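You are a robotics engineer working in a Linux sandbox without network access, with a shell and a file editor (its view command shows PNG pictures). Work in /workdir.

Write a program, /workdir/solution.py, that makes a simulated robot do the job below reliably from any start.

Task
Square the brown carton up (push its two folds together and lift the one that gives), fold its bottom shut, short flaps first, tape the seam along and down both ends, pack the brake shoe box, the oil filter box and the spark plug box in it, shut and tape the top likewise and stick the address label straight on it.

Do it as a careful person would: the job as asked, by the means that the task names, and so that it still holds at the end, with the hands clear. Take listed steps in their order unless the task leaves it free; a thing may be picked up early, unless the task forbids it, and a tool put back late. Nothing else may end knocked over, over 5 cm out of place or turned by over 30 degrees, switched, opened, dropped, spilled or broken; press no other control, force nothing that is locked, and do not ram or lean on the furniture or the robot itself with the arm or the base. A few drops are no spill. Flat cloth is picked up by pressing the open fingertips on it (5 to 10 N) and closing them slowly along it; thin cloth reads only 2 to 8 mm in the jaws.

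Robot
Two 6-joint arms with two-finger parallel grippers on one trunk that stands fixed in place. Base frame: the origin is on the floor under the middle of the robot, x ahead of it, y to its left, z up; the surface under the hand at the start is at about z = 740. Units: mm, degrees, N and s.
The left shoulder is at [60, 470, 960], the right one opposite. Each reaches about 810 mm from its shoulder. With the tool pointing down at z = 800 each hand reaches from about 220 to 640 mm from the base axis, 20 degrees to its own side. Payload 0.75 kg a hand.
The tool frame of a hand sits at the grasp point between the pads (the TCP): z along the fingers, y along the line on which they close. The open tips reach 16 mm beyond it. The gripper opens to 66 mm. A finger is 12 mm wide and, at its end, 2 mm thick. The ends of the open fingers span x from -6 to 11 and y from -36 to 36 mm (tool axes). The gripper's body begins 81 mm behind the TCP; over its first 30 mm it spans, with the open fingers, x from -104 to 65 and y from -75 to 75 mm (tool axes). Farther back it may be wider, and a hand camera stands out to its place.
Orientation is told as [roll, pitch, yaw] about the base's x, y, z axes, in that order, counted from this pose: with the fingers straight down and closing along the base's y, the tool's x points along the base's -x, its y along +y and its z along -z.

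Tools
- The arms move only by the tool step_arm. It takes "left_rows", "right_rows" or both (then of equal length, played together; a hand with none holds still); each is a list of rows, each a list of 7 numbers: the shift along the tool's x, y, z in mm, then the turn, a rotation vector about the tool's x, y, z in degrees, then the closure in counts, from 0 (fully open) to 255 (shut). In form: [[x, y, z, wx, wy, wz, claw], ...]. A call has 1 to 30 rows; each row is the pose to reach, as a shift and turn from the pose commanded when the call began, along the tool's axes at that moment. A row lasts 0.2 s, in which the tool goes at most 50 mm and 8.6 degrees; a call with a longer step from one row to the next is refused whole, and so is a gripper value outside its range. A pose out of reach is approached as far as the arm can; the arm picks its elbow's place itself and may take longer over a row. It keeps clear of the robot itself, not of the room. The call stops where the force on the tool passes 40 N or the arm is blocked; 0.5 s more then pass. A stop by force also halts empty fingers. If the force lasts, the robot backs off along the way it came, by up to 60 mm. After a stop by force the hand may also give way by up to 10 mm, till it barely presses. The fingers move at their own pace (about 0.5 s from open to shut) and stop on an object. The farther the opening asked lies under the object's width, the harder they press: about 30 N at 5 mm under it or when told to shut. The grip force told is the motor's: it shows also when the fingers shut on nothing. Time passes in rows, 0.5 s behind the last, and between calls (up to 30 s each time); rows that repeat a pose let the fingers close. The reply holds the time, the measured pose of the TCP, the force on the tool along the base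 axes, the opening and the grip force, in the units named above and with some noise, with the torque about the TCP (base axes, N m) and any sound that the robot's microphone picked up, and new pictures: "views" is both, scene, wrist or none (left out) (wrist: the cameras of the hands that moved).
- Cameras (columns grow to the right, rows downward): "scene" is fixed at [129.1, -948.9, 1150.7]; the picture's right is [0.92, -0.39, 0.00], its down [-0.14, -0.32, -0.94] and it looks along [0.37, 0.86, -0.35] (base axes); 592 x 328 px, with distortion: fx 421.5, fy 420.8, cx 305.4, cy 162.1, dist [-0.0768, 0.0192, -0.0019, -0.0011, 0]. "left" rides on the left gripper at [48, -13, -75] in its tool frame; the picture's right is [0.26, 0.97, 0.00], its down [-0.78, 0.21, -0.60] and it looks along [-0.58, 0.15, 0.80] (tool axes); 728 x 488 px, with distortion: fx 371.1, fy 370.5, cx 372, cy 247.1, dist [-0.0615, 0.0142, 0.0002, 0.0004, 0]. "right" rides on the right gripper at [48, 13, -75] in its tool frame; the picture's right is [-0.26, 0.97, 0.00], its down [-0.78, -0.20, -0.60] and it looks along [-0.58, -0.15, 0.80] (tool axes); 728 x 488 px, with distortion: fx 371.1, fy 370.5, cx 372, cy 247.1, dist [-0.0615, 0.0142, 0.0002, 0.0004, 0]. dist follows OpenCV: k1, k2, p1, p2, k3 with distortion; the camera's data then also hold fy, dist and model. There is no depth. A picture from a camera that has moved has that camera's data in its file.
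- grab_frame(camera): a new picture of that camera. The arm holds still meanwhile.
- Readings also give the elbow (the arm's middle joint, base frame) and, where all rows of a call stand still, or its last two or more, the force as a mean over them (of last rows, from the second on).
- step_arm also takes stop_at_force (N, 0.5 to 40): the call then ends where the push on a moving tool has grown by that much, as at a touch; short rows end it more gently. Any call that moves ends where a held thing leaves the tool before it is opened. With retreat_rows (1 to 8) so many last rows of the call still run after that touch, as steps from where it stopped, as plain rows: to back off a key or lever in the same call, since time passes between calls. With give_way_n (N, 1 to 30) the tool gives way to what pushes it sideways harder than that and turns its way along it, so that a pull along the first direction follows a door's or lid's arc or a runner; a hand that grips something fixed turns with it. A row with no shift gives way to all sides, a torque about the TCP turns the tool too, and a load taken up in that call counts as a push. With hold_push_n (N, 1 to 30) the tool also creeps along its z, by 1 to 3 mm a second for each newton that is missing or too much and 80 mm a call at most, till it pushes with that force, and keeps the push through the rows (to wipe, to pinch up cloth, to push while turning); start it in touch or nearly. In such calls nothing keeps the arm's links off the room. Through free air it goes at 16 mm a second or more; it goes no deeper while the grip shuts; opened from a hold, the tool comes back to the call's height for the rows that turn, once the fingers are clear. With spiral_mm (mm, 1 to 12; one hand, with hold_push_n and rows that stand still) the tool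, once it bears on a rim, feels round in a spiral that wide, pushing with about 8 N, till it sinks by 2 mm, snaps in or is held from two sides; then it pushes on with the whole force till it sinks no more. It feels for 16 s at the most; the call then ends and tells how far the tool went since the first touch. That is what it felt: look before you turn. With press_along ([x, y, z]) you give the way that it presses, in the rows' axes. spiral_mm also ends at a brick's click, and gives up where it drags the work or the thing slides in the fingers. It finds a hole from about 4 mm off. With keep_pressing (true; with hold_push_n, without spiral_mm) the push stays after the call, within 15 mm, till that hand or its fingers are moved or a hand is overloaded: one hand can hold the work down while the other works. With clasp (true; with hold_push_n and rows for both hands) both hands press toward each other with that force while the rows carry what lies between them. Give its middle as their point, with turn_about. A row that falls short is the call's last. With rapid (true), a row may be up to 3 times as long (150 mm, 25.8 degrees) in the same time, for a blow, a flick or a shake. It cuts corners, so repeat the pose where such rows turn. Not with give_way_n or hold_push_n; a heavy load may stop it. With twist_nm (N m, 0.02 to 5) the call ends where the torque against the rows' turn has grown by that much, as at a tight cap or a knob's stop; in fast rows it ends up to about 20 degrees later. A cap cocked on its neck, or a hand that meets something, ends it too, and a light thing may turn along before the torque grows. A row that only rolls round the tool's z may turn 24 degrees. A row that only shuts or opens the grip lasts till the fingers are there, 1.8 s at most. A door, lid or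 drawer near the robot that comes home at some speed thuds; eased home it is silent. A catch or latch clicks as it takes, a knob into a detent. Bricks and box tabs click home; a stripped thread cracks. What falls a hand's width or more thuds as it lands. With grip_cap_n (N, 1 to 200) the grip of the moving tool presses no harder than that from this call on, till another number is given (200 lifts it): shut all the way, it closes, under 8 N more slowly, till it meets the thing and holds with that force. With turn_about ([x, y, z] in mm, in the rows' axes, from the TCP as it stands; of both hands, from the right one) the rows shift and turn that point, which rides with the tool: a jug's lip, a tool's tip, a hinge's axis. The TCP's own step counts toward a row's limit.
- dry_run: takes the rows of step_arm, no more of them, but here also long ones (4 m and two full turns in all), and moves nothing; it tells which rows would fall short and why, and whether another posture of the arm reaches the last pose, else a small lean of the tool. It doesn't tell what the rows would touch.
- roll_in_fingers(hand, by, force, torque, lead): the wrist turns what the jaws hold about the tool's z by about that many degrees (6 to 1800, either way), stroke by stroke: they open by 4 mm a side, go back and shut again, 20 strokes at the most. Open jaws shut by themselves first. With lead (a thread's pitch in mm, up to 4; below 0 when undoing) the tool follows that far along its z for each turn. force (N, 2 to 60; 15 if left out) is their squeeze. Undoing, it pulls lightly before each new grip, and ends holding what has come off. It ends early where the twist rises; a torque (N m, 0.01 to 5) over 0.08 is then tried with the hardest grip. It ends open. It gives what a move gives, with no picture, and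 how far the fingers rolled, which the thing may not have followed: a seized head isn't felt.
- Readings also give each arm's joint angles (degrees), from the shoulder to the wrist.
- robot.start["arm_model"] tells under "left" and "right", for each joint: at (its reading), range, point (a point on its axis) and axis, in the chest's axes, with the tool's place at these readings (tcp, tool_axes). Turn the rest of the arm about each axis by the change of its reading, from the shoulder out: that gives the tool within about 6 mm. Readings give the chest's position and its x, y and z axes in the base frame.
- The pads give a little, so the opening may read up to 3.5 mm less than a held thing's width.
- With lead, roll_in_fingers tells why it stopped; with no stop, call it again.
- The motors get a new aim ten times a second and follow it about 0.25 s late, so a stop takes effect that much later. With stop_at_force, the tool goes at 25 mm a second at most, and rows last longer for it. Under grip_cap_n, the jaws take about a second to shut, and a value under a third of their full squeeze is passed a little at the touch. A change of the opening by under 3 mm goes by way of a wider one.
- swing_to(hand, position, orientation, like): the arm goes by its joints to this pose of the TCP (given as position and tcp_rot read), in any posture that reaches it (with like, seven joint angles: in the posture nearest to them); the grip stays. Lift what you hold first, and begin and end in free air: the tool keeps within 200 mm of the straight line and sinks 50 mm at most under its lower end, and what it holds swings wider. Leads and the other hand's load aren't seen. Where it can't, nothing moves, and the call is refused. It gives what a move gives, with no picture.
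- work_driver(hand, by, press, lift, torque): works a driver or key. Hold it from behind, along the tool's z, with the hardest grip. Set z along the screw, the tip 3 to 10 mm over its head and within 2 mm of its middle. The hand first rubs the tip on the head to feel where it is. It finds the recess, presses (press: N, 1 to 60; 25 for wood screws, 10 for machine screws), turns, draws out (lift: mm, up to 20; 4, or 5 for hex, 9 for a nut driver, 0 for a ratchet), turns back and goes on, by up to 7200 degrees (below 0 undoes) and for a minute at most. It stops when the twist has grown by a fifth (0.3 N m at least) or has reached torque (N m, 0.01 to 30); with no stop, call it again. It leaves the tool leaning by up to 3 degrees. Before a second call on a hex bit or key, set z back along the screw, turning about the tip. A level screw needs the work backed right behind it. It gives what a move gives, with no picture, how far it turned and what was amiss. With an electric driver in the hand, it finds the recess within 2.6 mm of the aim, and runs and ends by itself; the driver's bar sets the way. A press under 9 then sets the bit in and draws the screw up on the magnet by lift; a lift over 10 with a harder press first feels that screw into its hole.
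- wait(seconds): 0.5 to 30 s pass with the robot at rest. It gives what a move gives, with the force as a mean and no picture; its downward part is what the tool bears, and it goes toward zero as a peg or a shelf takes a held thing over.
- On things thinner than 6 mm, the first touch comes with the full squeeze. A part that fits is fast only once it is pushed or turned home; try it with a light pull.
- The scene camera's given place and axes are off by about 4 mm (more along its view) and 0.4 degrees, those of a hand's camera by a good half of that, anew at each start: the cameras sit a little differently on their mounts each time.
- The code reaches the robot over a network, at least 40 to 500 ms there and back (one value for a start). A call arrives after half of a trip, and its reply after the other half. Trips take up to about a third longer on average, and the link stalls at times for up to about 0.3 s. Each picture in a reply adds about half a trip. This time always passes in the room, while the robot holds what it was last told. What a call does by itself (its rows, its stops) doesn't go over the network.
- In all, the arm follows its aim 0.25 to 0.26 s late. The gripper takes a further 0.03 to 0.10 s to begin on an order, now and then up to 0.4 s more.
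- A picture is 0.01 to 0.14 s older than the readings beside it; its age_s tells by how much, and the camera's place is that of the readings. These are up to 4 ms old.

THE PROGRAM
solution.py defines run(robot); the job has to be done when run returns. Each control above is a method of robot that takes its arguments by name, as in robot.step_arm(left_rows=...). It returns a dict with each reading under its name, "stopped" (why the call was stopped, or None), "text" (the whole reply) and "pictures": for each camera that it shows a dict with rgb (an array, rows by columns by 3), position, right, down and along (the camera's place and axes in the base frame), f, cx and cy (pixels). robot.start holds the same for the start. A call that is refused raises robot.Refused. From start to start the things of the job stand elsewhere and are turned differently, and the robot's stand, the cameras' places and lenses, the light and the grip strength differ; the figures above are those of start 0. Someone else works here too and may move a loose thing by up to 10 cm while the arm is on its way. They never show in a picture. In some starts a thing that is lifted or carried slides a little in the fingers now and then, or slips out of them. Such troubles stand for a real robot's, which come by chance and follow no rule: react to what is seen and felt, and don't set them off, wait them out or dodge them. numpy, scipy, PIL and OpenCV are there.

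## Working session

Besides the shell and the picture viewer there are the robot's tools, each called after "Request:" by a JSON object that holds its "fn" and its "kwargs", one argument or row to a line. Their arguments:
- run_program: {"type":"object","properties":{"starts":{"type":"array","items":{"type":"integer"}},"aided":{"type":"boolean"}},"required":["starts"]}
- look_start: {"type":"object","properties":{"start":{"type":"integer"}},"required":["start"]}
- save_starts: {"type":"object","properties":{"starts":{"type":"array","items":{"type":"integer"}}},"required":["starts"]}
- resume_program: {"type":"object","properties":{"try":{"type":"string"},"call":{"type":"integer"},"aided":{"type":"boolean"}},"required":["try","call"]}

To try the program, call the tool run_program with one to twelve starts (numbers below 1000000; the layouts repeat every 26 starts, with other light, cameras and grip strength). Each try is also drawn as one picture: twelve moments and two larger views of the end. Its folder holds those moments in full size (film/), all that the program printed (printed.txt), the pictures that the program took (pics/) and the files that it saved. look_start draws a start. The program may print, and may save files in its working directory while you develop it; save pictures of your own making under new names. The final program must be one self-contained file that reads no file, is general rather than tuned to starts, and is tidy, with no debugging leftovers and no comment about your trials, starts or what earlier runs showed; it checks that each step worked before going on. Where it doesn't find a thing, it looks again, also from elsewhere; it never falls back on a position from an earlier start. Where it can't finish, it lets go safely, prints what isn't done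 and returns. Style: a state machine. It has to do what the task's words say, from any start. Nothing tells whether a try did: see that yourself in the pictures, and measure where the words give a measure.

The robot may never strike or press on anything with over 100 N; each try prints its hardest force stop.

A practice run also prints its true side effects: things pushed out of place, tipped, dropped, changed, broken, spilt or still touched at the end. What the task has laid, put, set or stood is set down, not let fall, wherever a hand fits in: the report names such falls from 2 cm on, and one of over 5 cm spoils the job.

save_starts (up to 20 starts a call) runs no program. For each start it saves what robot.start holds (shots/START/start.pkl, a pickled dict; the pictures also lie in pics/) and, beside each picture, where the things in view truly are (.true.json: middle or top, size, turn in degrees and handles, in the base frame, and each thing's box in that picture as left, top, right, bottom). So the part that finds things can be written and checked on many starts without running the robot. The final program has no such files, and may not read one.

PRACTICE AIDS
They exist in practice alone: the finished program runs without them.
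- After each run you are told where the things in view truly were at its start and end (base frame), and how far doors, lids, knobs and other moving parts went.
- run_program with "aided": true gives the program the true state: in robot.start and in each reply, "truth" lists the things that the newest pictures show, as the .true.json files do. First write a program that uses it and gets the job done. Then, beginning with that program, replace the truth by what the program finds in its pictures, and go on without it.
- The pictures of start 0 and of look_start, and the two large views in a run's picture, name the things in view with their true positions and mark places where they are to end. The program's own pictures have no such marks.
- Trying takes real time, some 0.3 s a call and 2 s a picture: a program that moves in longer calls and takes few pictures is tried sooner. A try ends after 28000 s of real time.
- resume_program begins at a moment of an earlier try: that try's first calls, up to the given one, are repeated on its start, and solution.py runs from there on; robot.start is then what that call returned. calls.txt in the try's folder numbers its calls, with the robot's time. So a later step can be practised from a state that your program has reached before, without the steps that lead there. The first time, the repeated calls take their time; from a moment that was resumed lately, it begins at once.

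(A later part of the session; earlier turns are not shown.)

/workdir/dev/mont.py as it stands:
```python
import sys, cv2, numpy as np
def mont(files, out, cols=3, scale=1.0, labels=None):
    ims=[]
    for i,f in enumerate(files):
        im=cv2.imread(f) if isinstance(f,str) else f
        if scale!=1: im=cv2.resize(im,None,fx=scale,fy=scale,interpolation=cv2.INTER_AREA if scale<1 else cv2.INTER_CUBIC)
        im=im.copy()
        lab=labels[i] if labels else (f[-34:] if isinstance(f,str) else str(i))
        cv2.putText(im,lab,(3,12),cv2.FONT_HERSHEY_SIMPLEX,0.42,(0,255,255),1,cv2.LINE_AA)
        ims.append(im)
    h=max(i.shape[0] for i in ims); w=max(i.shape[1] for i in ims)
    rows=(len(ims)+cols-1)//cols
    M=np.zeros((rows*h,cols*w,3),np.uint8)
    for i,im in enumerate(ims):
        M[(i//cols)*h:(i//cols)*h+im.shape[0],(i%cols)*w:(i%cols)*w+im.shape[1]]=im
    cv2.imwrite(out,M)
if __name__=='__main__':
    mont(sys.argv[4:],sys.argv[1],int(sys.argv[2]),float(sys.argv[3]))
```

```bash
cd /workdir/dev; cat xf.py xg.py e_a.py; cat mk.sh o.sh ck.py dry.py
```

```text
def others(b, h):
    o = b.arm[HANDS[h == 'left']]
    return hand_blocks(o.goal, o.width) + link_blocks(o.hand, o.q)
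def without(K, side, end):
    B = K.blocks(); i = SIDES.index(side) * 3 + 1 + (end > 0)
    return B[:i] + B[i + 1:]
def foldkeys(b, h, K, side, mate, end, top, r=55, x=0, extra=None):
    W = b.things(); a0 = max(K.flaps[side, end], K.flaps[mate, end], 0)
    keys = []; dz = vec(0, 0, DZ[h]); extra = extra or [[]] * 20
    def pt(a, r, off): return apply(K.flap(side, end, a), (x, r, 1.5 + off)) + dz
    def toward(a): return -unit(K.flap(side, end, a)[:3, 2] * 0.5 + EZ * 0.6)
    def Ka(a): return K.but(flaps={(side, end): a, (mate, end): a})
    keys.append(pointing(pt(a0, r, 20), W + K.blocks() + extra[0], toward(a0), 60, touch=False))
    for a in np.linspace(a0, top, 2 + int((top - a0) / 20)):
        rr = r if a <= 90 else r - (a - 90) / 6
        keys.append(pointing(pt(a, rr, 1), W + extra[len(keys)] + (Ka(a).blocks() if a == top else without(Ka(a), side, end)), toward(a), 60))
    p = pt(top, rr, 1); p[2] = K.T[2, 3] + (50 + 25 if top > 100 else 50 + 60)
    keys.append(pointing(p, W + extra[len(keys)] + Ka(top * .66).blocks(), toward(top), 60))
    return keys
def fold(b, sides, end, top, r=55, xs=(0, 0), leave=True):
    b.look(); K = b.carton(); t0 = time.time(); P = {}; Q = {}; extra = None
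    for h, side, mate, x in zip(HANDS, sides, sides[::-1], xs):
        cost, P[h], Q[h] = choose(b.arm[h], foldkeys(b, h, K, side, mate, end, top, r, x, extra))
        extra = [hand_blocks(T, 0) for T in P[h]]
        print('plan', side, round(cost, 1), f'{time.time() - t0:.1f}s', [(T[:3, 2] * 10).round() for T in P[h][::2]])
    for h in HANDS: b.travel(h, P[h][0], b.things() + K.blocks(), q=Q[h], grip=SHUT)
    b.settle(*HANDS); n = len(P['left'])
    for i, j in ((1, 3), (3, 5), (5, n - 1)):
        if j > i: b.move(**{h: P[h][i:j] for h in HANDS}, speed=6, turn=4); b.show(f'fold {j}'); b.look()
    b.carton()
    if leave: b.move(**{h: P[h][-1] for h in HANDS}, speed=10); b.look()
def leaning(R, about_x=(0,), about_y=(0,), about_z=(0,)):
    return np.array([R @ rx(a) @ ry(b) @ rz(c) for a in about_x for b in about_y for c in about_z])
def shortkeys(b, h, K, side, end, r=54):
    W = b.things(); out = K.wall(side)[:3, 2]; dz = vec(0, 0, DZ[h]); keys = []; push = []
    R = np.concatenate([leaning(aim(-EZ, s * out), s * np.arange(0, 25, 6), range(-24, 25, 6)) for s in (1, -1)])
    inner = np.where(R[:, :, 1] @ out > 0, -1, 1)
    def key(p, width, blocks, upright=0, **k):
        k['cost'] = np.tile(upright * (R[:, :, 2] @ out / 0.2) ** 2, 3)
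        point = np.column_stack([3.5 + 0 * inner, inner * (width / 2 + 1), 14 + 0 * inner])
        return Key(np.concatenate([poses_at(p + dz + x * K.wall(side)[:3, 0], R, point) for x in (-12, 0, 12)]), W + blocks, width=width, **k)
    def Ka(a):
        B = K.but(flaps={('left', end): a, ('right', end): a}).blocks(); i = SIDES.index(side) * 3 + 1 + (end > 0)
        return B[:i] + B[i + 1:]
    keys.append(key(apply(K.flap(side, end, 0), (0, r, 22)), 66, K.blocks(), touch=False)); push.append(0 * EX)
    for a in (0, 15, 35, 55, 75, 95):
        F = K.flap(side, end, a)
        keys.append(key(apply(F, (0, r, 2.5)), 66, Ka(a))); push.append(-F[:3, 2] * (3.5 if a else 0))
    H = K.flap(side, end, 0)
    keys.append(key(apply(H, (0, -34, -52)), 66, Ka(125), 2)); push.append(-2 * EZ)
    keys.append(key(apply(H, (0, -36, -16)), 17, [], 4)); push.append(-2 * EZ)
    return keys, push
def shortflaps(b, end):
    b.look(); K = b.carton(); P = {}; Q = {}; F = {}; t0 = time.time()
    for h in HANDS:
        keys, F[h] = shortkeys(b, h, K, h, end)
        keys[-1].blocks = b.things() + [B for i, B in enumerate(K.blocks()) if i // 3 in (0, 2)]
        cost, P[h], Q[h] = choose(b.arm[h], keys)
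        print('plan', h, round(cost, 1), f'{time.time() - t0:.1f}s', [(T[:3, 2] * 10).round() for T in P[h][::2]], [len(k.options(h, b.arm[h].offset)[0]) for k in keys])
    for h in HANDS: b.travel(h, P[h][0], b.things() + K.blocks(), q=Q[h], grip=OPEN)
    b.settle(*HANDS)
    for i, j in ((1, 4), (4, 7), (7, 8)):
        b.move(**{h: P[h][i:j] for h in HANDS}, press={h: F[h][i:j] for h in HANDS}, speed=7, turn=4); b.show(f'fold {j}'); b.look()
    b.move(**{h: P[h][8] for h in HANDS}, grips={h: opening(17) for h in HANDS}, speed=7, hold=2); b.show('pinch'); b.look(); b.carton()
    b.move(**{h: P[h][7] for h in HANDS}, grips={h: OPEN for h in HANDS}, speed=7, press={h: 0 * EX for h in HANDS})
    b.move(**{h: [P[h][6], pose([0, 0, 25]) @ P[h][6]] for h in HANDS}, speed=10); b.look(); b.carton()
def longflaps(b, end, xl=10, xr=-35, r=60, f=4.5):
    b.look(); K = b.carton(); W = b.things(); P = {}; Q = {}; F = {}; extra = [[]] * 20
    A = (0, 15, 35, 55, 72, 90)
    for h, side, x in (('left', 'front', xl), ('right', 'back', xr)):
        dz = vec(0, 0, DZ[h]); keys = []; F[h] = [0 * EX]
        x = x * (K.flap(side, end)[:3, 0] @ K.T[:3, 0])
        def pt(a, r, off): return apply(K.flap(side, end, a), (x, r, 1.5 + off)) + dz
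        def toward(a): return -unit(K.flap(side, end, a)[:3, 2] * 0.5 + EZ * 0.5 + K.wall(side)[:3, 2] * 0.3)
        def Ka(a): return K.but(flaps={('front', end): a, ('back', end): a})
        keys.append(pointing(pt(0, r, 20), W + K.blocks() + extra[0], toward(0), 60, touch=False))
        for a in A:
            keys.append(pointing(pt(a, r, 1), W + extra[len(keys)] + (Ka(a).blocks() if a == 90 else without(Ka(a), side, end)), toward(a), 60))
            F[h].append(-K.flap(side, end, a)[:3, 2] * (f if a else 0))
        if h == 'left':
            keys.append(pointing(pt(90, 77 + 12, 1), W + Ka(90).blocks(), toward(90), 60))
        cost, P[h], Q[h] = choose(b.arm[h], keys)
        extra = [hand_blocks(T, 0) for T in P[h]]
        print('plan', side, round(cost, 1), [(T[:3, 2] * 10).round() for T in P[h][::2]])
    for h in HANDS: b.travel(h, P[h][0], W + K.blocks(), q=Q[h], grip=SHUT)
    b.settle(*HANDS)
    for i, j in ((1, 3), (3, 5), (5, 7)):
        b.move(**{h: P[h][i:j] for h in HANDS}, press={h: F[h][i:j] for h in HANDS}, speed=6, turn=4); b.show(f'fold {j}'); b.look()
    K = b.carton()
    b.move(left=P['left'][7], press=dict(left=-5 * EZ), speed=4); b.show('slide'); b.look(); b.carton()
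    b.move(right=pose([0, 0, 60]) @ b.right.goal, press=dict(right=0 * EX), speed=8); b.show('off'); b.look(); b.carton()

ROLLER = vec(142, -50, 29)
def gunpose(at, d, lean, n=EZ):
    """roller centre at `at`, travel direction d, handle leaning forward by lean"""
    x = -unit(n); y = -unit(d)
    return pose(at, np.column_stack([x, y, np.cross(x, y)]) @ rz(lean)) @ pose(-ROLLER)
def gunhold(b, g=None, look=True):
    """tool pose in gun frame, from truth"""
    if look: b.look()
    t = b.now['red tape gun']; A = inv(b.right.actual)
    c, h = apply(A, t['centre']), apply(A, t['handles'][0])
    d = unit(c - h); beta = math.degrees(math.atan2(d[2], -d[0])); play = math.degrees(math.asin(d[1])) - 10.3
    G = (ry(-beta) @ DOWN).T @ rz(play); G = pose(c - G @ vec(0, 0, 29), G)
    H = inv(G); rol = apply(b.right.actual @ G, ROLLER)
    s = f'     gun beta {beta:.0f} play {play:.1f} tcp {H[:3, 3]}'
    if 'K' in b.__dict__: s += f' roller in K {apply(inv(b.K.T), rol)}'
    print(s)
    return H
def pickgun(b, G, g=-105, tilt=28):
    T = G @ pose([g, -19.5, 29], DOWN)
    b.move(right=pose([0,0,110]) @ T, grips=dict(right=60))
    b.move(right=T, speed=15); b.settle('right')
    b.grasp(right=SHUT); b.show('shut', ['right']); print(b.last['right_grasp_force'])
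    b.right.load = (0.25, vec(0, 0, 0))
    b.move(right=G @ pose([g + 60, -19.5, 355 + g], ry(-tilt * .7) @ DOWN), speed=10)
    b.right.load = (0.46, vec(0, 0, 110))
    b.move(right=G @ pose([g + 80, -19.5, 435 + g], ry(-tilt) @ DOWN), speed=10); b.show('lifted', ['right'])
    return gunhold(b, g)
def gunblocks(b):
    G = b.right.goal @ inv(b.v['H'])
    return [block(G, (-153, -22), (-30, -9), (14, 44)), block(G, (-22, 94), (-46, 62), (0, 58)), block(G, (94, 154), (-62, -15), (0, 54))]
def peek(b, target, frm, h='left', more=[], dist=(200, 260), spread=40):
    W = b.things() + b.K.blocks() + more + others(b, h)
    C = AXES @ CAMERA[h][:3, :3] @ rx(14); along = C[:, :, 2]
    off = np.degrees(np.arccos(np.clip(along @ -unit(frm), -1, 1))); k = off < spread
    P = np.concatenate([poses_at(0 * EX, AXES[k], CAMERA[h][:3, 3]) for d in dist])
    P[:, :3, 3] += np.concatenate([target - d * along[k] for d in dist])
    cost, T, q = choose(b.arm[h], [Key(P, W, np.tile(4 * (off[k] / spread) ** 2, len(dist)), 66, False)])
    print('peek', cost)
    assert b.travel(h, T[0], W, q=q, grip=OPEN); b.look(h)
def put_tip(b, h, p, n, f, toward=None, more=[], spread=60):
    K = b.K; W = b.things() + K.blocks() + more; dz = vec(0, 0, DZ[h]); toward = -n if toward is None else toward
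    cost, P, q = choose(b.arm[h], [pointing(p + dz + 25 * n, W, toward, spread, touch=False), pointing(p + dz + n, W, toward, spread)])
    assert b.travel(h, P[0], W, q=q, grip=SHUT); b.settle(h); b.move(**{h: P[1]}, speed=5)
    if f: b.move(press={h: -f * n})
    return P
def lift_tip(b, h, P):
    b.move(press={h: 0 * EX}); b.move(**{h: P[0]}, speed=8)
def putgun(b, G):
    H = b.v['H']; beta = math.degrees(math.atan2((inv(H)[:3, :3] @ EX)[2], -(inv(H)[:3, :3] @ EX)[0]))
    def at(phi, tilt, up=0):
        return G @ pose(vec(150, 0, up) + ry(phi) @ (vec(H[0, 3], -19.5, H[2, 3]) - vec(150, 0, 0)), ry(-tilt) @ DOWN)
    A = b.right.goal; B = at(70, beta - 70, 60); print(beta)
    b.move(right=[blend(A, B, s) for s in np.linspace(0, 1, 12)[1:]], speed=15); b.show('over', ['right'])
    b.move(right=at(70, beta - 70, 8), speed=8); b.show('nose', ['right']); gunhold(b)
    b.right.load = (0.25, 0 * EX)
    b.move(right=[at(p, (beta - 70) * p / 70) for p in np.linspace(70, 0, 10)], speed=10); b.show('laid', ['right']); b.look(); print(b.now['red tape gun'])
    b.right.load = (0, 0 * EX); b.grasp(right=60); b.move(right=pose([0, 0, 120]) @ b.right.goal); b.look(); print(b.now['red tape gun'])
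def exp(b):
    b.look(); K = b.carton(); W = b.things()
    d = K.T[:3, 0]; c = K.T[:3, 3] + 52.5 * EZ - 35 * np.cross(EZ, d)
    def at(x, z, t=25): return tip(c + (x - 57) * d + z * EZ, d * math.cos(math.radians(t)) - EZ * math.sin(math.radians(t)), EZ, (3.5, 0, 15))
    def rep(t): b.show(t); b.look(); print(b.now.get('address label'))
    P = put_tip(b, 'right', c + 15 * d, EZ, 8, toward=-EZ - d, more=others(b, 'right'), spread=40); rep('pressed')
    for x in (8, 0, -10, -25, -50):
        b.move(left=at(x, 5), speed=4); rep(f'x {x}')
    lift_tip(b, 'right', P); rep('lifted')
    b.move(left=at(-80, 80), speed=10)
    peek(b, c, -EX + 0.3 * EZ + 0.2 * EY, 'left', dist=(150, 200))
    b.move(left=pose([0, 80, 80]) @ b.left.goal)
    P = put_tip(b, 'right', c - 42 * d, EZ, 8, toward=-EZ - d, more=others(b, 'right'), spread=40); rep('pressed'); lift_tip(b, 'right', P); rep('lifted')
    peek(b, c, -EX + 0.3 * EZ + 0.2 * EY, 'left', dist=(150, 200))
#!/bin/bash
cd /workdir/dev; cat kin.py vis.py geo.py pln.py mot.py xb.py "$@" > ../solution.py; python3 -m py_compile ../solution.py
#!/bin/bash
# print the last run's log, and montage of its pictures: o.sh [cols scale first last]
cd /workdir; R=$(ls -d runs/* | tail -1); date +%T; echo $R; grep -v '^ *$' $R/out.txt | cut -c1-260
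python3 - "$@" <<'P'
exec(open('/workdir/dev/tools.py').read())
a=sys.argv[1:]; V=views()
if len(a)>2: V=[V[int(i)] for i in a[2:] if int(i)<len(V)]
ims=[cv2.resize(v.rgb[...,::-1],(728,int(728*v.h/v.w)),interpolation=cv2.INTER_CUBIC) for v in V]
if V: mont(ims,'/workdir/view/a.png',int(a[0]) if a else 3,float(a[1]) if a else 0.8,[f'#{v.call} {v.camera}' for v in V])
P
# ck.py RUN CALL -> ck_state.py
import sys, pickle, glob, base64, zlib
d = glob.glob(f'/workdir/runs/{int(sys.argv[1]):03d}_*')[0]
st = pickle.load(open(d + '/states.pkl', 'rb'))[int(sys.argv[2])]
open('/workdir/dev/ck_state.py', 'w').write('\nCK = %r\n' % base64.b64encode(zlib.compress(st)))
print(d)
# kinematic dry run of an experiment build: dry.py [start]
import sys, os, pickle
src = open('/workdir/solution.py').read()
os.makedirs('/tmp/dry', exist_ok=True); os.chdir('/tmp/dry')
exec(src)
class Fake:
    class Refused(Exception): pass
    def __init__(s, n):
        s.start = pickle.load(open(f'/workdir/shots/{n}/start.pkl', 'rb'))
        import json
        tr = []
        for c in ('scene', 'left', 'right'):
            d = json.load(open(f'/workdir/shots/{n}/pics/000_{c}.true.json')); tr += d if isinstance(d, list) else d['things']
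        s.start['truth'] = tr
        if CK:
            import base64, zlib
            c = pickle.loads(zlib.decompress(base64.b64decode(CK))); s.start.update(c['last']); s.start['truth'] = list(c['now'].values())
        s.T = {h: read_pose(h, s.start) for h in HANDS}; s.q = {h: joints(h, s.start) for h in HANDS}; s.t = 0; s.w = dict(left=66, right=66)
        if CK: s.T = {h: c['arms'][h]['sent'] for h in HANDS}
    def reply(s, pics=False):
        r = dict(s.start); r['t'] = s.t; r['stopped'] = None; r['text'] = ''
        if not pics: r['pictures'] = {}
        for h in HANDS:
            r[h + '_position'] = s.T[h][:3, 3]; r[h + '_tcp_rot'] = to_rpy(s.T[h][:3, :3]); r[h + '_gripper_width'] = s.w[h]
            r[h + '_joint angles'] = np.insert(s.q[h] * SIGN[h], 2, 0)
        return r
    def step_arm(s, left_rows=None, right_rows=None, **o):
        for h, rows in (('left', left_rows), ('right', right_rows)):
            if rows:
                T0 = s.T[h]
                for r in rows:
                    s.T[h] = T0 @ pose(r[:3], expm(r[3:6])); q = ik(h, s.T[h], s.q[h]); s.q[h] = s.q[h] if q is None else q
                s.w[h] = 66 * (1 - rows[-1][6] / 255)
        s.t += 0.2 * len(left_rows or right_rows) + 1
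        return s.reply()
    def swing_to(s, hand, position, orientation, like):
        s.T[hand] = pose(position, from_rpy(orientation)); s.q[hand] = np.delete(like, 2) * SIGN[hand]; return s.reply()
    def grab_frame(s, camera): return s.reply(True)
    def wait(s, seconds): return s.reply()
def gunhold(b, g=0, look=0): return pose([-95, -19.5, 29], ry(-92) @ DOWN)
DRY = True
run(Fake(int(sys.argv[1]) if len(sys.argv) > 1 else 11))
t = open('out.txt').read()
builtins.print('DRY: ' + (('FAIL ' + (['']+[l for l in t.split('\n') if l.startswith('#')])[-1][:30] + '\n' + '\n'.join(t.strip().split('\n')[-4:])) if 'Traceback' in t else 'ok'))
```

```bash
cd /workdir/dev; cat ba.py fitcal.py e_cal.py tools.py lay.py
```

```text
import sys,pickle
exec(open('/workdir/dev/kin.py').read()); exec(open('/workdir/dev/vis.py').read())
from scipy.sparse import lil_matrix
np.set_printoptions(suppress=True, precision=1, linewidth=200)
run=sys.argv[1]
L=pickle.load(open(run+'/log.pkl','rb'))
truth={t['name']:t for r in L for t in r.get('truth',[])}
c=truth['brown carton']; C=pose([c['centre'][0],c['centre'][1],741.5],rz(c['yaw']))
V=[]
for r in L:
    if r['tag']=='cal':
        for h,p in r['pictures'].items():
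            v=View(p); v.hand=h; v.r=r; V.append(v)
x0,x1,y0,y1=c['centre'][0]-135,c['centre'][0]+330,-600,560
S=1.0
gx,gy=np.meshgrid(np.arange(x0,x1,S),np.arange(y0,y1,S),indexing='ij'); G=np.stack([gx,gy,np.full_like(gx,740)],-1)
sift=cv2.SIFT_create(2500,contrastThreshold=0.015)
fm={h:cv2.dilate((np.median([cv2.cvtColor(v.rgb,cv2.COLOR_RGB2GRAY) for v in V if v.hand==h],0)<75).astype(np.uint8),np.ones((9,9))) for h in HANDS}
for h in HANDS: cv2.imwrite(f'/workdir/view/fm_{h}.png',fm[h]*255)
def feats(v):
    uv=v.project(G,v.E).astype(np.float32)
    hsv=cv2.cvtColor(cv2.GaussianBlur(v.rgb,(0,0),1.5),cv2.COLOR_RGB2HSV)
    ok=((hsv[...,1]<75)&(hsv[...,2]>75)&(hsv[...,2]<235)&(fm[v.hand]==0)).astype(np.float32)
    g=np.log(cv2.cvtColor(v.rgb,cv2.COLOR_RGB2GRAY).astype(np.float32)+10)
    g=cv2.remap(cv2.GaussianBlur(g,(0,0),0.7),uv[...,0],uv[...,1],cv2.INTER_LINEAR); m=cv2.remap(ok,uv[...,0],uv[...,1],cv2.INTER_NEAREST)
    d=G-v.E[:3,3]; n=np.linalg.norm(d,axis=-1)
    m*=(n<480)&(-d[...,2]/n>0.45)&(d@v.E[:3,2]>0)
    m=cv2.erode(m,np.ones((7,7)))
    B=lambda s: cv2.GaussianBlur(g*m,(0,0),s)/(cv2.GaussianBlur(m,(0,0),s)+1e-4)
    hp=(B(1.3)-B(7))*m
    im=np.clip(128+hp*1500,0,255).astype(np.uint8); v.im=im
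    k=sift.detect(im,cv2.erode(m,np.ones((7,7))).astype(np.uint8))
    seen=set();k2=[]
    for a in k:
        key=(round(a.pt[0]),round(a.pt[1]))
        if key in seen or a.size>14: continue
        seen.add(key); a.angle=0; k2.append(a)
    k,v.d=sift.compute(im,k2)
    v.xy=np.array([[x0+a.pt[1]*S,y0+a.pt[0]*S] for a in k]).reshape(-1,2)
    v.px=v.project(np.c_[v.xy,np.full(len(v.xy),740)],v.E)
# carton top-layer outline
def seg(a,b,n=12): return np.linspace(a,b,n+2)[1:-1]
EDG=[]
for s in (1,-1):
    EDG+=[(seg([50,s*126,10.5],[250,s*126,10.5]),vec(0,s,0)),(seg([-100,s*122,5],[30,s*122,9.5]),vec(0,s,0))]
EDG+=[(seg([260,-45,10.5],[260,45,10.5]),EX),(seg([-110,-45,5],[-110,45,5]),-EX)]
for v in V: v.E=v.T.copy()
for it,gate in enumerate((70,20)):
    for v in V: feats(v)
    pairs=[]
    for i,a in enumerate(V):
        for j,b in enumerate(V[:i]):
            if len(a.xy)<10 or len(b.xy)<10: continue
            mask=(np.linalg.norm(a.xy[:,None]-b.xy[None],axis=-1)<gate).astype(np.uint8)
            M=[m[0] for m in cv2.BFMatcher().knnMatch(a.d,b.d,k=2,mask=mask) if len(m)==2 and m[0].distance<0.78*m[1].distance]
            if len(M)<12: continue
            ia=np.array([m.queryIdx for m in M]); ib=np.array([m.trainIdx for m in M])
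            H,inl=cv2.estimateAffine2D(a.xy[ia],b.xy[ib],ransacReprojThreshold=2.5)
            if H is None or inl.sum()<10 or np.abs(H[:,:2]-np.eye(2)).max()>0.3: continue
            inl=np.flatnonzero(inl[:,0])[:40]
            pairs.append((i,j,a.rays(a.px[ia[inl]],np.eye(4)),b.rays(b.px[ib[inl]],np.eye(4))))
    cnt=np.zeros(len(V),int)
    for i,j,a,b in pairs: cnt[i]+=len(a); cnt[j]+=len(a)
    print(len(pairs),cnt)
    def poses(x): return [pose(v.T[:3,3]+x[6*i:6*i+3],expm(x[6*i+3:6*i+6])@v.T[:3,:3]) for i,v in enumerate(V)]
    def lev(T,r):
        d=r@T[:3,:3].T; return T[:2,3]+d[:,:2]*((740-T[2,3])/d[:,2])[:,None]
    def res(x):
        T=poses(x)
        return np.concatenate([(lev(T[i],a)-lev(T[j],b)).ravel() for i,j,a,b in pairs]+[x*np.tile([.03,.03,.03,.05,.05,.05],len(V))])
    n=sum(2*len(p[2]) for p in pairs); sp=lil_matrix((n+6*len(V),6*len(V)),dtype=int); k=0
    for i,j,a,b in pairs:
        sp[k:k+2*len(a),6*i:6*i+6]=1; sp[k:k+2*len(a),6*j:6*j+6]=1; k+=2*len(a)
    for q in range(6*len(V)): sp[n+q,q]=1
    if it==0: x=np.zeros(6*len(V))
    # fix the scale by normalising with the mean height
    def res2(x):
        r=res(x); s=np.mean([v.T[2,3]+x[6*i+2]-740 for i,v in enumerate(V)])/np.mean([v.T[2,3]-740 for v in V])
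        return r
    from scipy.optimize._numdiff import approx_derivative, group_columns
    grp=group_columns(sp)
    for k in range(12):
        r=res(x); J=approx_derivative(res,x,method='2-point',abs_step=1e-4,sparsity=(sp,grp))
        w=np.ones(len(r)); w[:n]=1/np.sqrt(1+(r[:n]/(6 if k<3 and it==0 else 1))**2)
        A=np.zeros(len(x)); A[2::6]=cnt>100
        Jw=J.multiply(w[:,None]).tocsr(); x=x+np.linalg.solve((Jw.T@Jw).toarray()+1e4*np.outer(A,A),-Jw.T@(r*w)-1e4*A*(A@x))
    print('median',np.median(np.abs(r[:n])))
    for v,T in zip(V,poses(x)): v.E=T
pickle.dump([dict(hand=v.hand,T=v.T,E=v.E,q=joints(v.hand,v.r),tool=read_pose(v.hand,v.r),cmd=v.r['cmd'][v.hand],n=cnt[i],pic=v.r['pictures'][v.hand]) for i,v in enumerate(V)],open(run+'/ba.pkl','wb'))
for i,v in enumerate(V):
    if 0: print(v.hand[0],cnt[i],joints(v.hand,v.r),x[6*i:6*i+3],x[6*i+3:6*i+6])
import sys,pickle
exec(open('/workdir/dev/kin.py').read())
np.set_printoptions(suppress=True, precision=2, linewidth=200)
def grav(h,q):
    T,P,A=chain(h,q)
    ms=[(0.8,(P[1]+P[2])/2,1),(0.75,(P[2]+P[3])/2,2),(1.0,apply(T,[-5,0,-120]),5)]
    tau=np.zeros(6)
    for m,c,last in ms:
        for j in range(last+1): tau[j]+=A[j]@np.cross((c-P[j])/1000,[0,0,-9.81*m])
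    return tau
def run(D,use,verbose=True):
    names=['off','cam','base','sag','lash']
    size=dict(off=6,cam=6,base=6,sag=6,lash=6)
    n=sum(size[u] for u in use)
    def split(x,h):
        k=4+(0 if h=='left' else n); o={u:np.zeros(size[u]) for u in names}
        for u in use: o[u]=x[k:k+size[u]]; k+=size[u]
        return o
    for d in D: d['tau']=grav(d['hand'],d['q']); d['mount']=inv(d['tool'])@d['T']
    def res(x,raw=False):
        out=[]; G=pose([x[0],x[1],0],rz(x[2]))
        for d in D:
            h=d['hand']; o=split(x,h); S=pose(SHOULDER[h])
            q=d['q']+o['off']+o['sag']*d['tau']+o['lash']*np.tanh(d['tau']/0.05)
            T=S@pose(o['base'][:3],expm(o['base'][3:]))@inv(S)@fk(h,q)@inv(fk(h,d['q']))@d['tool']@d['mount']@pose(o['cam'][:3],expm(o['cam'][3:]))
            E=G@d['E']; E[:3,3]=vec(400,0,740)+(E[:3,3]-vec(400,0,740))*(1+x[3]/100)
            out.append(np.r_[E[:3,3]-T[:3,3],3*logm(E[:3,:3]@T[:3,:3].T)])
        if raw: return np.array(out)
        pr=[x[:4]*0.001]
        for h in HANDS:
            o=split(x,h); pr+=[o['off']*.05,o['cam']*[.5,.5,.5,3,3,3],o['base']*[.3,.3,.3,.5,.5,.5],o['sag']*.1,o['lash']*.3]
        return np.concatenate(out+pr)
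    s=least_squares(res,np.zeros(4+2*n),loss='soft_l1',f_scale=1.5,max_nfev=15)
    r=res(s.x,True); print(use,'median abs',np.median(np.abs(r),0)/[1,1,1,3,3,3],'gauge',s.x[:4])
    if verbose:
        for h in HANDS:
            o=split(s.x,h)
            for u in use: print('   ',h,u,o[u])
    return r
for f in sys.argv[1:]:
    D=[d for d in pickle.load(open(f+'/ba.pkl','rb')) if d['n']>500]
    print(f,len(D))
    run(D,['off','cam'],False); run(D,['off','cam','sag']); run(D,['off','cam','sag','lash']); run(D,['off','cam','sag','base'],False)
def run(robot):
    b = XBot(robot)
    rng = np.random.default_rng(1)
    c = b.truth['brown carton']; C = pose(c['centre'], rz(c['yaw'])); mid = apply(C, [75, 0, 0])
    park = {'left': pose([200, 560, 1050], DOWN), 'right': pose([200, -600, 1050], DOWN)}
    b.path(left=park['left'], right=park['right'], views='both')
    for h in HANDS:
        k = 0; sg = 1 if h == 'left' else -1
        while k < 22:
            p = vec(rng.uniform(230, 480), sg*rng.uniform(-100, 300), rng.uniform(870, 1020))
            look = vec(rng.uniform(330, 450), sg*rng.uniform(-80, 150)-40, 740)
            d = unit(look - p)
            yaw = -sg*45 + rng.uniform(-130, 130)
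            R = aim(d, rz(yaw) @ EY) @ ry(22)
            T = pose(p, R)
            q = ik(h, T)
            if slack(q) < 6 or R[2, 2] > -0.3 or apply(T, [[-104,0,-100],[65,0,-100]])[:, 2].min() < 880: continue
            try:
                b.swing(h, T, like=q, quiet=True)
            except robot.Refused as e:
                print(e); continue
            r = b.path(**{h: T}, views='wrist', quiet=True, tag='cal'); b.show([h]); k += 1
        b.swing(h, park[h], like=ik(h, park[h]))
    b.save()
import sys,pickle,glob,os
exec(open('/workdir/dev/kin.py').read()); exec(open('/workdir/dev/vis.py').read())
sys.path.insert(0,'/workdir/dev')
from mont import mont
np.set_printoptions(suppress=True, precision=1, linewidth=200)
def lastrun(): return sorted(glob.glob('/workdir/runs/*'))[-1]
def views(run=None):
    out=[]
    for d in pickle.load(open((run or lastrun())+'/views.pkl','rb')):
        v=View.__new__(View); v.__dict__.update(d); out.append(v)
    return out
def ortho(v,F,xr,yr,z,s=4,step=10):
    gx,gy=np.meshgrid(np.arange(xr[0],xr[1],1/s),np.arange(yr[1],yr[0],-1/s))
    uv=v.project(apply(F,np.stack([gx,gy,np.full_like(gx,z)],-1))).astype(np.float32)
    im=cv2.remap(v.rgb[...,::-1],uv[...,0],uv[...,1],cv2.INTER_CUBIC); im=(255*(im/255.)**0.7).astype(np.uint8); o=im.copy()
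    for x in range(math.ceil(xr[0]/step)*step,xr[1],step):
        u=int((x-xr[0])*s); cv2.line(o,(u,0),(u,im.shape[0]),(255,255,0),1)
        if x%(2*step)==0: cv2.putText(im,str(x),(u+1,im.shape[0]-4),0,0.4,(0,0,255),1)
    for y in range(math.ceil(yr[0]/step)*step,yr[1],step):
        u=int((yr[1]-y)*s); cv2.line(o,(0,u),(im.shape[1],u),(255,255,0),1)
        if y%(2*step)==0: cv2.putText(im,str(y),(2,u-1),0,0.4,(0,0,255),1)
    return cv2.addWeighted(im,0.75,o,0.25,0)
def tri(obs):
    A=np.zeros((3,3));b=np.zeros(3)
    for v,px in obs:
        d=unit(v.rays([px])[0]); M=np.eye(3)-np.outer(d,d); A+=M; b+=M@v.T[:3,3]
    p=np.linalg.solve(A,b); return p,[round(float(np.linalg.norm(v.project(p)-px)),1) for v,px in obs]
import json,pickle
exec(open('/workdir/dev/tools.py').read())
def truth(n):
    T={}
    for c in ('left','right','scene'):
        d=json.load(open(f'/workdir/shots/{n}/pics/000_{c}.true.json'))
        for t in (d if isinstance(d,list) else d['things']): T[t['name']]=t
    if 'brown carton' not in T:
        t=T['brown carton back wall']; p,c=vec(*t['pivot']),vec(*t['centre']); X=unit((p-c)*[1,1,0])
        T['brown carton']=dict(centre=list((c-150*X).round()),yaw=round(math.degrees(math.atan2(X[1],X[0]))))
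    return T
def rect(c,yaw,x0,x1,y0,y1): return apply(pose([c[0],c[1],0],rz(yaw)),[[x0,y0,0],[x1,y0,0],[x1,y1,0],[x0,y1,0]])[:,:2]
if __name__=='__main__':
  ims=[]
  for n in range(26):
    T=truth(n); S=pickle.load(open(f'/workdir/shots/{n}/start.pkl','rb'))
    s=0.27
    gy,gx=np.meshgrid(np.arange(500,-850,-1/s),np.arange(900,50,-1/s))
    v=View(S['pictures']['scene']); uv=v.project(np.stack([gx,gy,np.full_like(gx,740)],-1)).astype(np.float32)
    im=cv2.remap(v.rgb[...,::-1],uv[...,0],uv[...,1],cv2.INTER_LINEAR).copy()
    px=lambda P:np.int32(np.stack([(500-P[:,1])*s,(900-P[:,0])*s],-1))
    for k,t in T.items():
        if k=='brown carton': P=rect(t['centre'],t['yaw'],-110,260,-127,127)
        elif 'size' in t and 'centre' in t and 'label' != k[-5:]: a,b_=t['size'][:2]; P=rect(t['centre'],t['yaw'],-a/2,a/2,-b_/2,b_/2)
        else: continue
        cv2.polylines(im,[px(P)],True,(255,0,0),1)
    for y in (470,-470): cv2.circle(im,tuple(int(a) for a in px(np.array([[60,y]]))[0]),int(600*s),(0,255,0),1)
    cv2.line(im,(0,int(740*s)),(999,int(740*s)),(0,0,255),1)
    ims.append(im); g=T.get('red tape gun'); c=T['brown carton']
    0 and print(n,c['centre'][:2],c['yaw'],g and (g['centre'][:2],g['yaw']),T['label feeder']['centre'][:2] if 'label feeder' in T else None)
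  mont(ims,'/workdir/view/a.png',5,1.0)
```

View /workdir/start0/pics/000_scene.png

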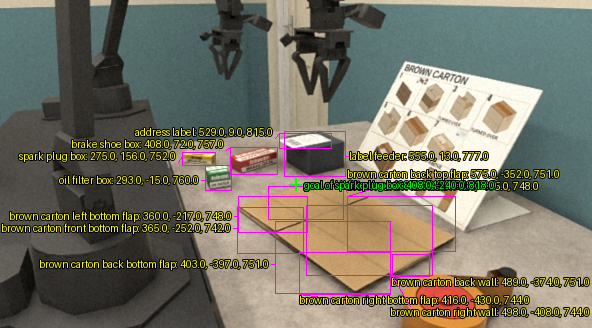

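View /workdir/start0/pics/000_left.png

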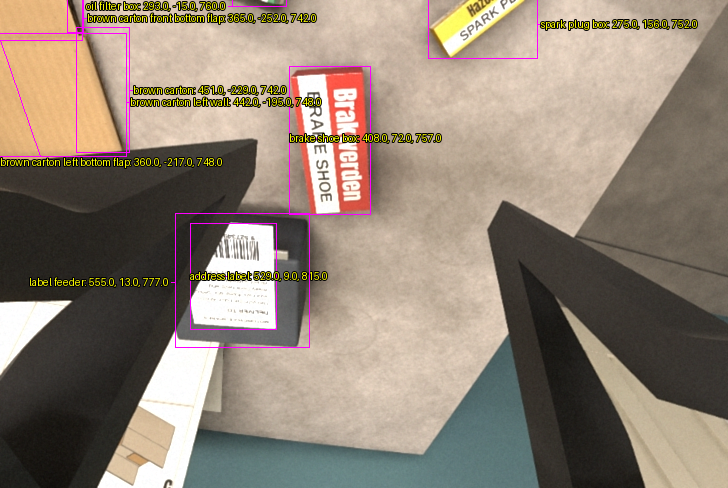

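```bash
cd /workdir/runs; ls | tr '\n' ' '; ls 044_start11 | head -20; for r in 043 044 045 047 048 049; do echo "== $r"; f=$(ls ${r}_*/*.py 2>/dev/null | head -1); [ -n "$f" ] && sed -n '/^def exp(b)/,$p' $f; done
```

```text
003_start2 004_start11 004_start33 004_start7 005_start11 005_start37 006_start11 007_start11 008_start11 009_start11 010_start11 011_start11 012_start11 013_start11 014_start11 015_start11 016_start11 017_start11 018_start11 019_start11 020_start11 021_start11 022_start11 023_start11 024_start11 025_start11 026_start11 027_start11 028_start11 029_start11 030_start11 031_start11 032_start11 033_start11 034_start11 035_start11 036_start11 037_start11 038_start11 039_start11 040_start11 041_start11 042_start11 043_start11 044_start11 045_start11 046_start11 047_start11 048_start11 049_start11 050_start11 calls.txt
film
film.png
log.pkl
out.txt
pics
printed.txt
solution.py
states.pkl
views.pkl
== 043
def exp(b):
    b.look(); K = b.carton(); H = gunhold(b, look=False); b.v['H'] = H
    X = K.T[:3, 0]; top = K.T[2, 3] + 52.3; c = K.T[:3, 3]; N = np.cross(EZ, X)
    def at(x, z, lean): return pose([0, 0, DZ['right']]) @ gunpose(vec(*(c + x * X)[:2], top + z), X, lean) @ H
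    def rep(t): b.show(t); b.look(); b.carton(); return gunhold(b, look=False)
    P = put_tip(b, 'left', c - 112.5 * X + 25 * EZ, -X, 0, toward=X - EZ)
    b.move(right=[pose([0, 0, 40]) @ b.right.goal, at(150, 70, 50), at(45, 40, 58)], speed=12); b.settle('right'); H = rep('before'); b.v['H'] = H
    b.right.point = apply(inv(H), ROLLER)
    b.move(right=at(45, 25, 58), speed=6); b.settle('right'); H = rep('before'); b.v['H'] = H
    b.move(right=at(45, 2, 58), speed=4); rep('touch')
    b.move(right=at(100, 2, 58), speed=4); rep('100')
    b.move(right=[at(113, 2, 60), at(119, -3, 62)], press=dict(left=3 * X), speed=2); rep('edge')
    for z in (-12, -30, -48):
        b.move(right=at(121, z, 62), press=dict(left=5 * X), speed=3); rep(f'{z}')
    b.move(right=at(128, -48, 62), press=dict(left=0 * X), speed=3); rep('eased')
    lift_tip(b, 'left', P)
    peek(b, c + 112 * X + 25 * EZ, X * .5 - N + .4 * EZ, more=gunblocks(b))
== 044
def exp(b):
    def rep(t):
        b.show(t); b.look(); b.carton(); b.v['H'] = gunhold(b, look=False); b.right.point = apply(inv(b.v['H']), ROLLER)
    b.v['H'] = gunhold(b); K = b.carton(); X = K.T[:3, 0]; N = np.cross(EZ, X)
    def at(x, z, lean): return gunpose(b.K.T[:3, 3] + x * X + (52.3 + z) * EZ, X, lean) @ b.v['H']
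    b.right.point = apply(inv(b.v['H']), ROLLER)
    b.move(right=at(84, 13, 64), press=dict(right=-6 * EZ), speed=4); rep('start')
    b.move(right=at(108, 13, 64), speed=4); rep('108')
    for a in (20, 45, 70, 90):
        n = math.sin(math.radians(a)) * X + math.cos(math.radians(a)) * EZ
        b.move(right=at(113 + 12.5 * n @ X, 12.5 * n[2] - a / 30, 64), press=dict(right=-6 * n, left=(6 * n @ X + 0) * X), speed=3); rep(f'a{a}')
    for z in (-12, -30, -48):
        b.move(right=at(125, z, 64), speed=3); rep(f'{z}')
    b.move(press=dict(left=0 * X, right=0 * X), speed=3); rep('eased')
    b.move(left=pose(-25 * X) @ b.left.goal, speed=8); c = b.K.T[:3, 3]
    peek(b, c + 112 * X + 25 * EZ, X * .7 - N + .2 * EZ, more=gunblocks(b))
== 045
def exp(b):
    def rep(t):
        b.show(t, ['right']); b.look(); b.carton(); b.v['H'] = gunhold(b, look=False); b.right.point = apply(inv(b.v['H']), ROLLER)
    b.v['H'] = gunhold(b); K = b.carton(); X = K.T[:3, 0]; N = np.cross(EZ, X)
    def at(x, z, lean): return gunpose(b.K.T[:3, 3] + x * X + (52.3 + z) * EZ, X, lean) @ b.v['H']
    b.move(press=dict(left=3 * X, right=-3 * X))
    for lean in (54, 46, 40, 34, 26):
        off = max(12, -26.6 * math.sin(math.radians(lean - 90 + 19.8)))
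        b.move(right=at(113 + off, -50, lean), speed=4, turn=2); rep(f'lean {lean}')
    b.move(press=dict(left=0 * X, right=0 * X), speed=3); rep('eased')
    b.move(right=at(160, -50, 26), speed=4); rep('off')
    b.move(right=at(200, 80, 26), speed=8); rep('up')
    b.move(left=pose(-25 * X) @ b.left.goal, speed=8); c = b.K.T[:3, 3]
    peek(b, c + 112 * X + 25 * EZ, X * 1.2 - N + .2 * EZ, more=gunblocks(b), spread=25)
== 047
def exp(b):
    b.look(); K = b.carton(); W = b.things(); P = {}; Q = {}; F = {}; end = 1
    A = (0, -15, -35, -55, -75)
    for h, side, x in (('left', 'back', -25), ('right', 'front', 25)):
        dz = vec(0, 0, DZ[h]); F[h] = [0 * EX]; x = x * (K.flap(side, end)[:3, 0] @ K.T[:3, 0])
        def pt(a, off): return apply(K.flap(side, end, a), (x, 58, -1.5 - off)) + dz
        tw = -EZ + K.T[:3, 0] * (0.9 if h == 'left' else -0.9)
        def Ka(a): return K.but(flaps={('front', end): a, ('back', end): a})
        keys = [pointing(pt(0, 20), W + K.blocks(), tw, 35, touch=False)]
        for a in A:
            keys.append(pointing(pt(a, 3), W + without(Ka(a), side, end), tw, 35)); F[h].append(K.flap(side, end, a)[:3, 2] * (4.5 if a else 0))
        cost, P[h], Q[h] = choose(b.arm[h], keys); print(h, cost)
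    for h in HANDS: assert b.travel(h, P[h][0], W + K.blocks(), q=Q[h], grip=SHUT)
    b.settle(*HANDS)
    for i, j in ((1, 3), (3, 4), (4, 6)):
        b.move(**{h: P[h][i:j] for h in HANDS}, press={h: F[h][i:j] for h in HANDS}, speed=6, turn=4); b.show(f'spread {j}'); b.look()
        if not DRY and b.now['front top flap']['now'] > -8 and j == 4: break
    b.move(**{h: pose([0, 0, 100]) @ P[h][1] for h in HANDS}, press={h: 0 * EX for h in HANDS}, speed=8); b.look(); K = b.carton()
    L = b.truth['address label']; c = vec(*L['centre']); d = EX
    def at(x, z, t=25): return tip(c + (x - 57) * d + z * EZ, d * math.cos(math.radians(t)) - EZ * math.sin(math.radians(t)), EZ, (3.5, 0, 15))
    T = at(-15, 0)
    if slack(ik('left', T)) < 5: print('other roll')
    assert b.travel('left', T, W + K.blocks(), grip=opening(26)); b.settle('left'); b.look('left')
    peek(b, c - 30 * d + 30 * EZ, -EY + 0.8 * EZ, 'right', dist=(260, 330, 400))
    b.move(left=at(18, 0), speed=5); b.settle('left'); b.grasp(left=SHUT); b.show('pinched', ['left']); b.look('right')
    for x, z in ((18, 20), (22, 50), (22, 100), (0, 150)):
        b.move(left=at(x, z), speed=5); b.show(f'up {z}', ['left']); b.look('right'); print(b.now.get('address label'))
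    b.look('left'); b.look()
== 048
def exp(b):
    b.look(); K = b.carton(); W = b.things()
    L = b.truth['address label']; c = vec(*L['centre']); d = EX
    def at(x, z, t=25): return tip(c + (x - 57) * d + z * EZ, d * math.cos(math.radians(t)) - EZ * math.sin(math.radians(t)), EZ, (3.5, 0, 15))
    assert b.travel('left', at(-15, 0), W + K.blocks(), grip=opening(26)); b.settle('left')
    b.move(left=at(16, 0), speed=5); b.settle('left'); b.grasp(left=SHUT)
    b.move(left=[at(20, 50), at(20, 100), at(0, 190)], speed=10)
    d = K.T[:3, 0]; c = K.T[:3, 3] + 52.5 * EZ - 35 * np.cross(EZ, d)
    A = b.left.goal; B = at(16, 75)
    b.move(left=[blend(A, B, s) for s in np.linspace(0, 1, 8)[1:]], speed=15); b.settle('left')
    def rep(t): b.show(t); b.look('right'); print(b.now.get('address label'))
    peek(b, c + 10 * EZ, -EX + 0.5 * EZ - 0.6 * EY, 'right', dist=(200, 260)); print(c)
    for z in (55, 35, 20, 6):
        b.move(left=at(16, z), speed=5); rep(f'z {z}')
    b.grasp(left=opening(12)); rep('open')
    for x in (5, -10, -40):
        b.move(left=at(x, 8 + (16 - x) / 4), speed=4); rep(f'x {x}')
    b.wait(3); rep('waited'); b.look()
== 049
def exp(b):
    b.look(); K = b.carton(); W = b.things()
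    L = b.truth['address label']; c = vec(*L['centre']); d = EX
    def at(x, z, t=25): return tip(c + (x - 57) * d + z * EZ, d * math.cos(math.radians(t)) - EZ * math.sin(math.radians(t)), EZ, (3.5, 0, 15))
    d = K.T[:3, 0]; c = K.T[:3, 3] + 52.5 * EZ - 35 * np.cross(EZ, d)
    A = b.left.goal; B = at(16, 75)
    assert b.travel('left', at(16, 100), W + K.blocks()); b.move(left=B); b.settle('left')
    def rep(t): b.show(t); b.look('right'); print(b.now.get('address label'))
    peek(b, c + 10 * EZ, -EX + 0.5 * EZ - 0.6 * EY, 'right', dist=(200, 260)); print(c)
    for z in (55, 35, 20, 6):
        b.move(left=at(16, z), speed=5); rep(f'z {z}')
    b.grasp(left=opening(12)); rep('open')
    for x in (5, -10, -40):
        b.move(left=at(x, 8 + (16 - x) / 4), speed=4); rep(f'x {x}')
    b.wait(3); rep('waited'); b.look()
```

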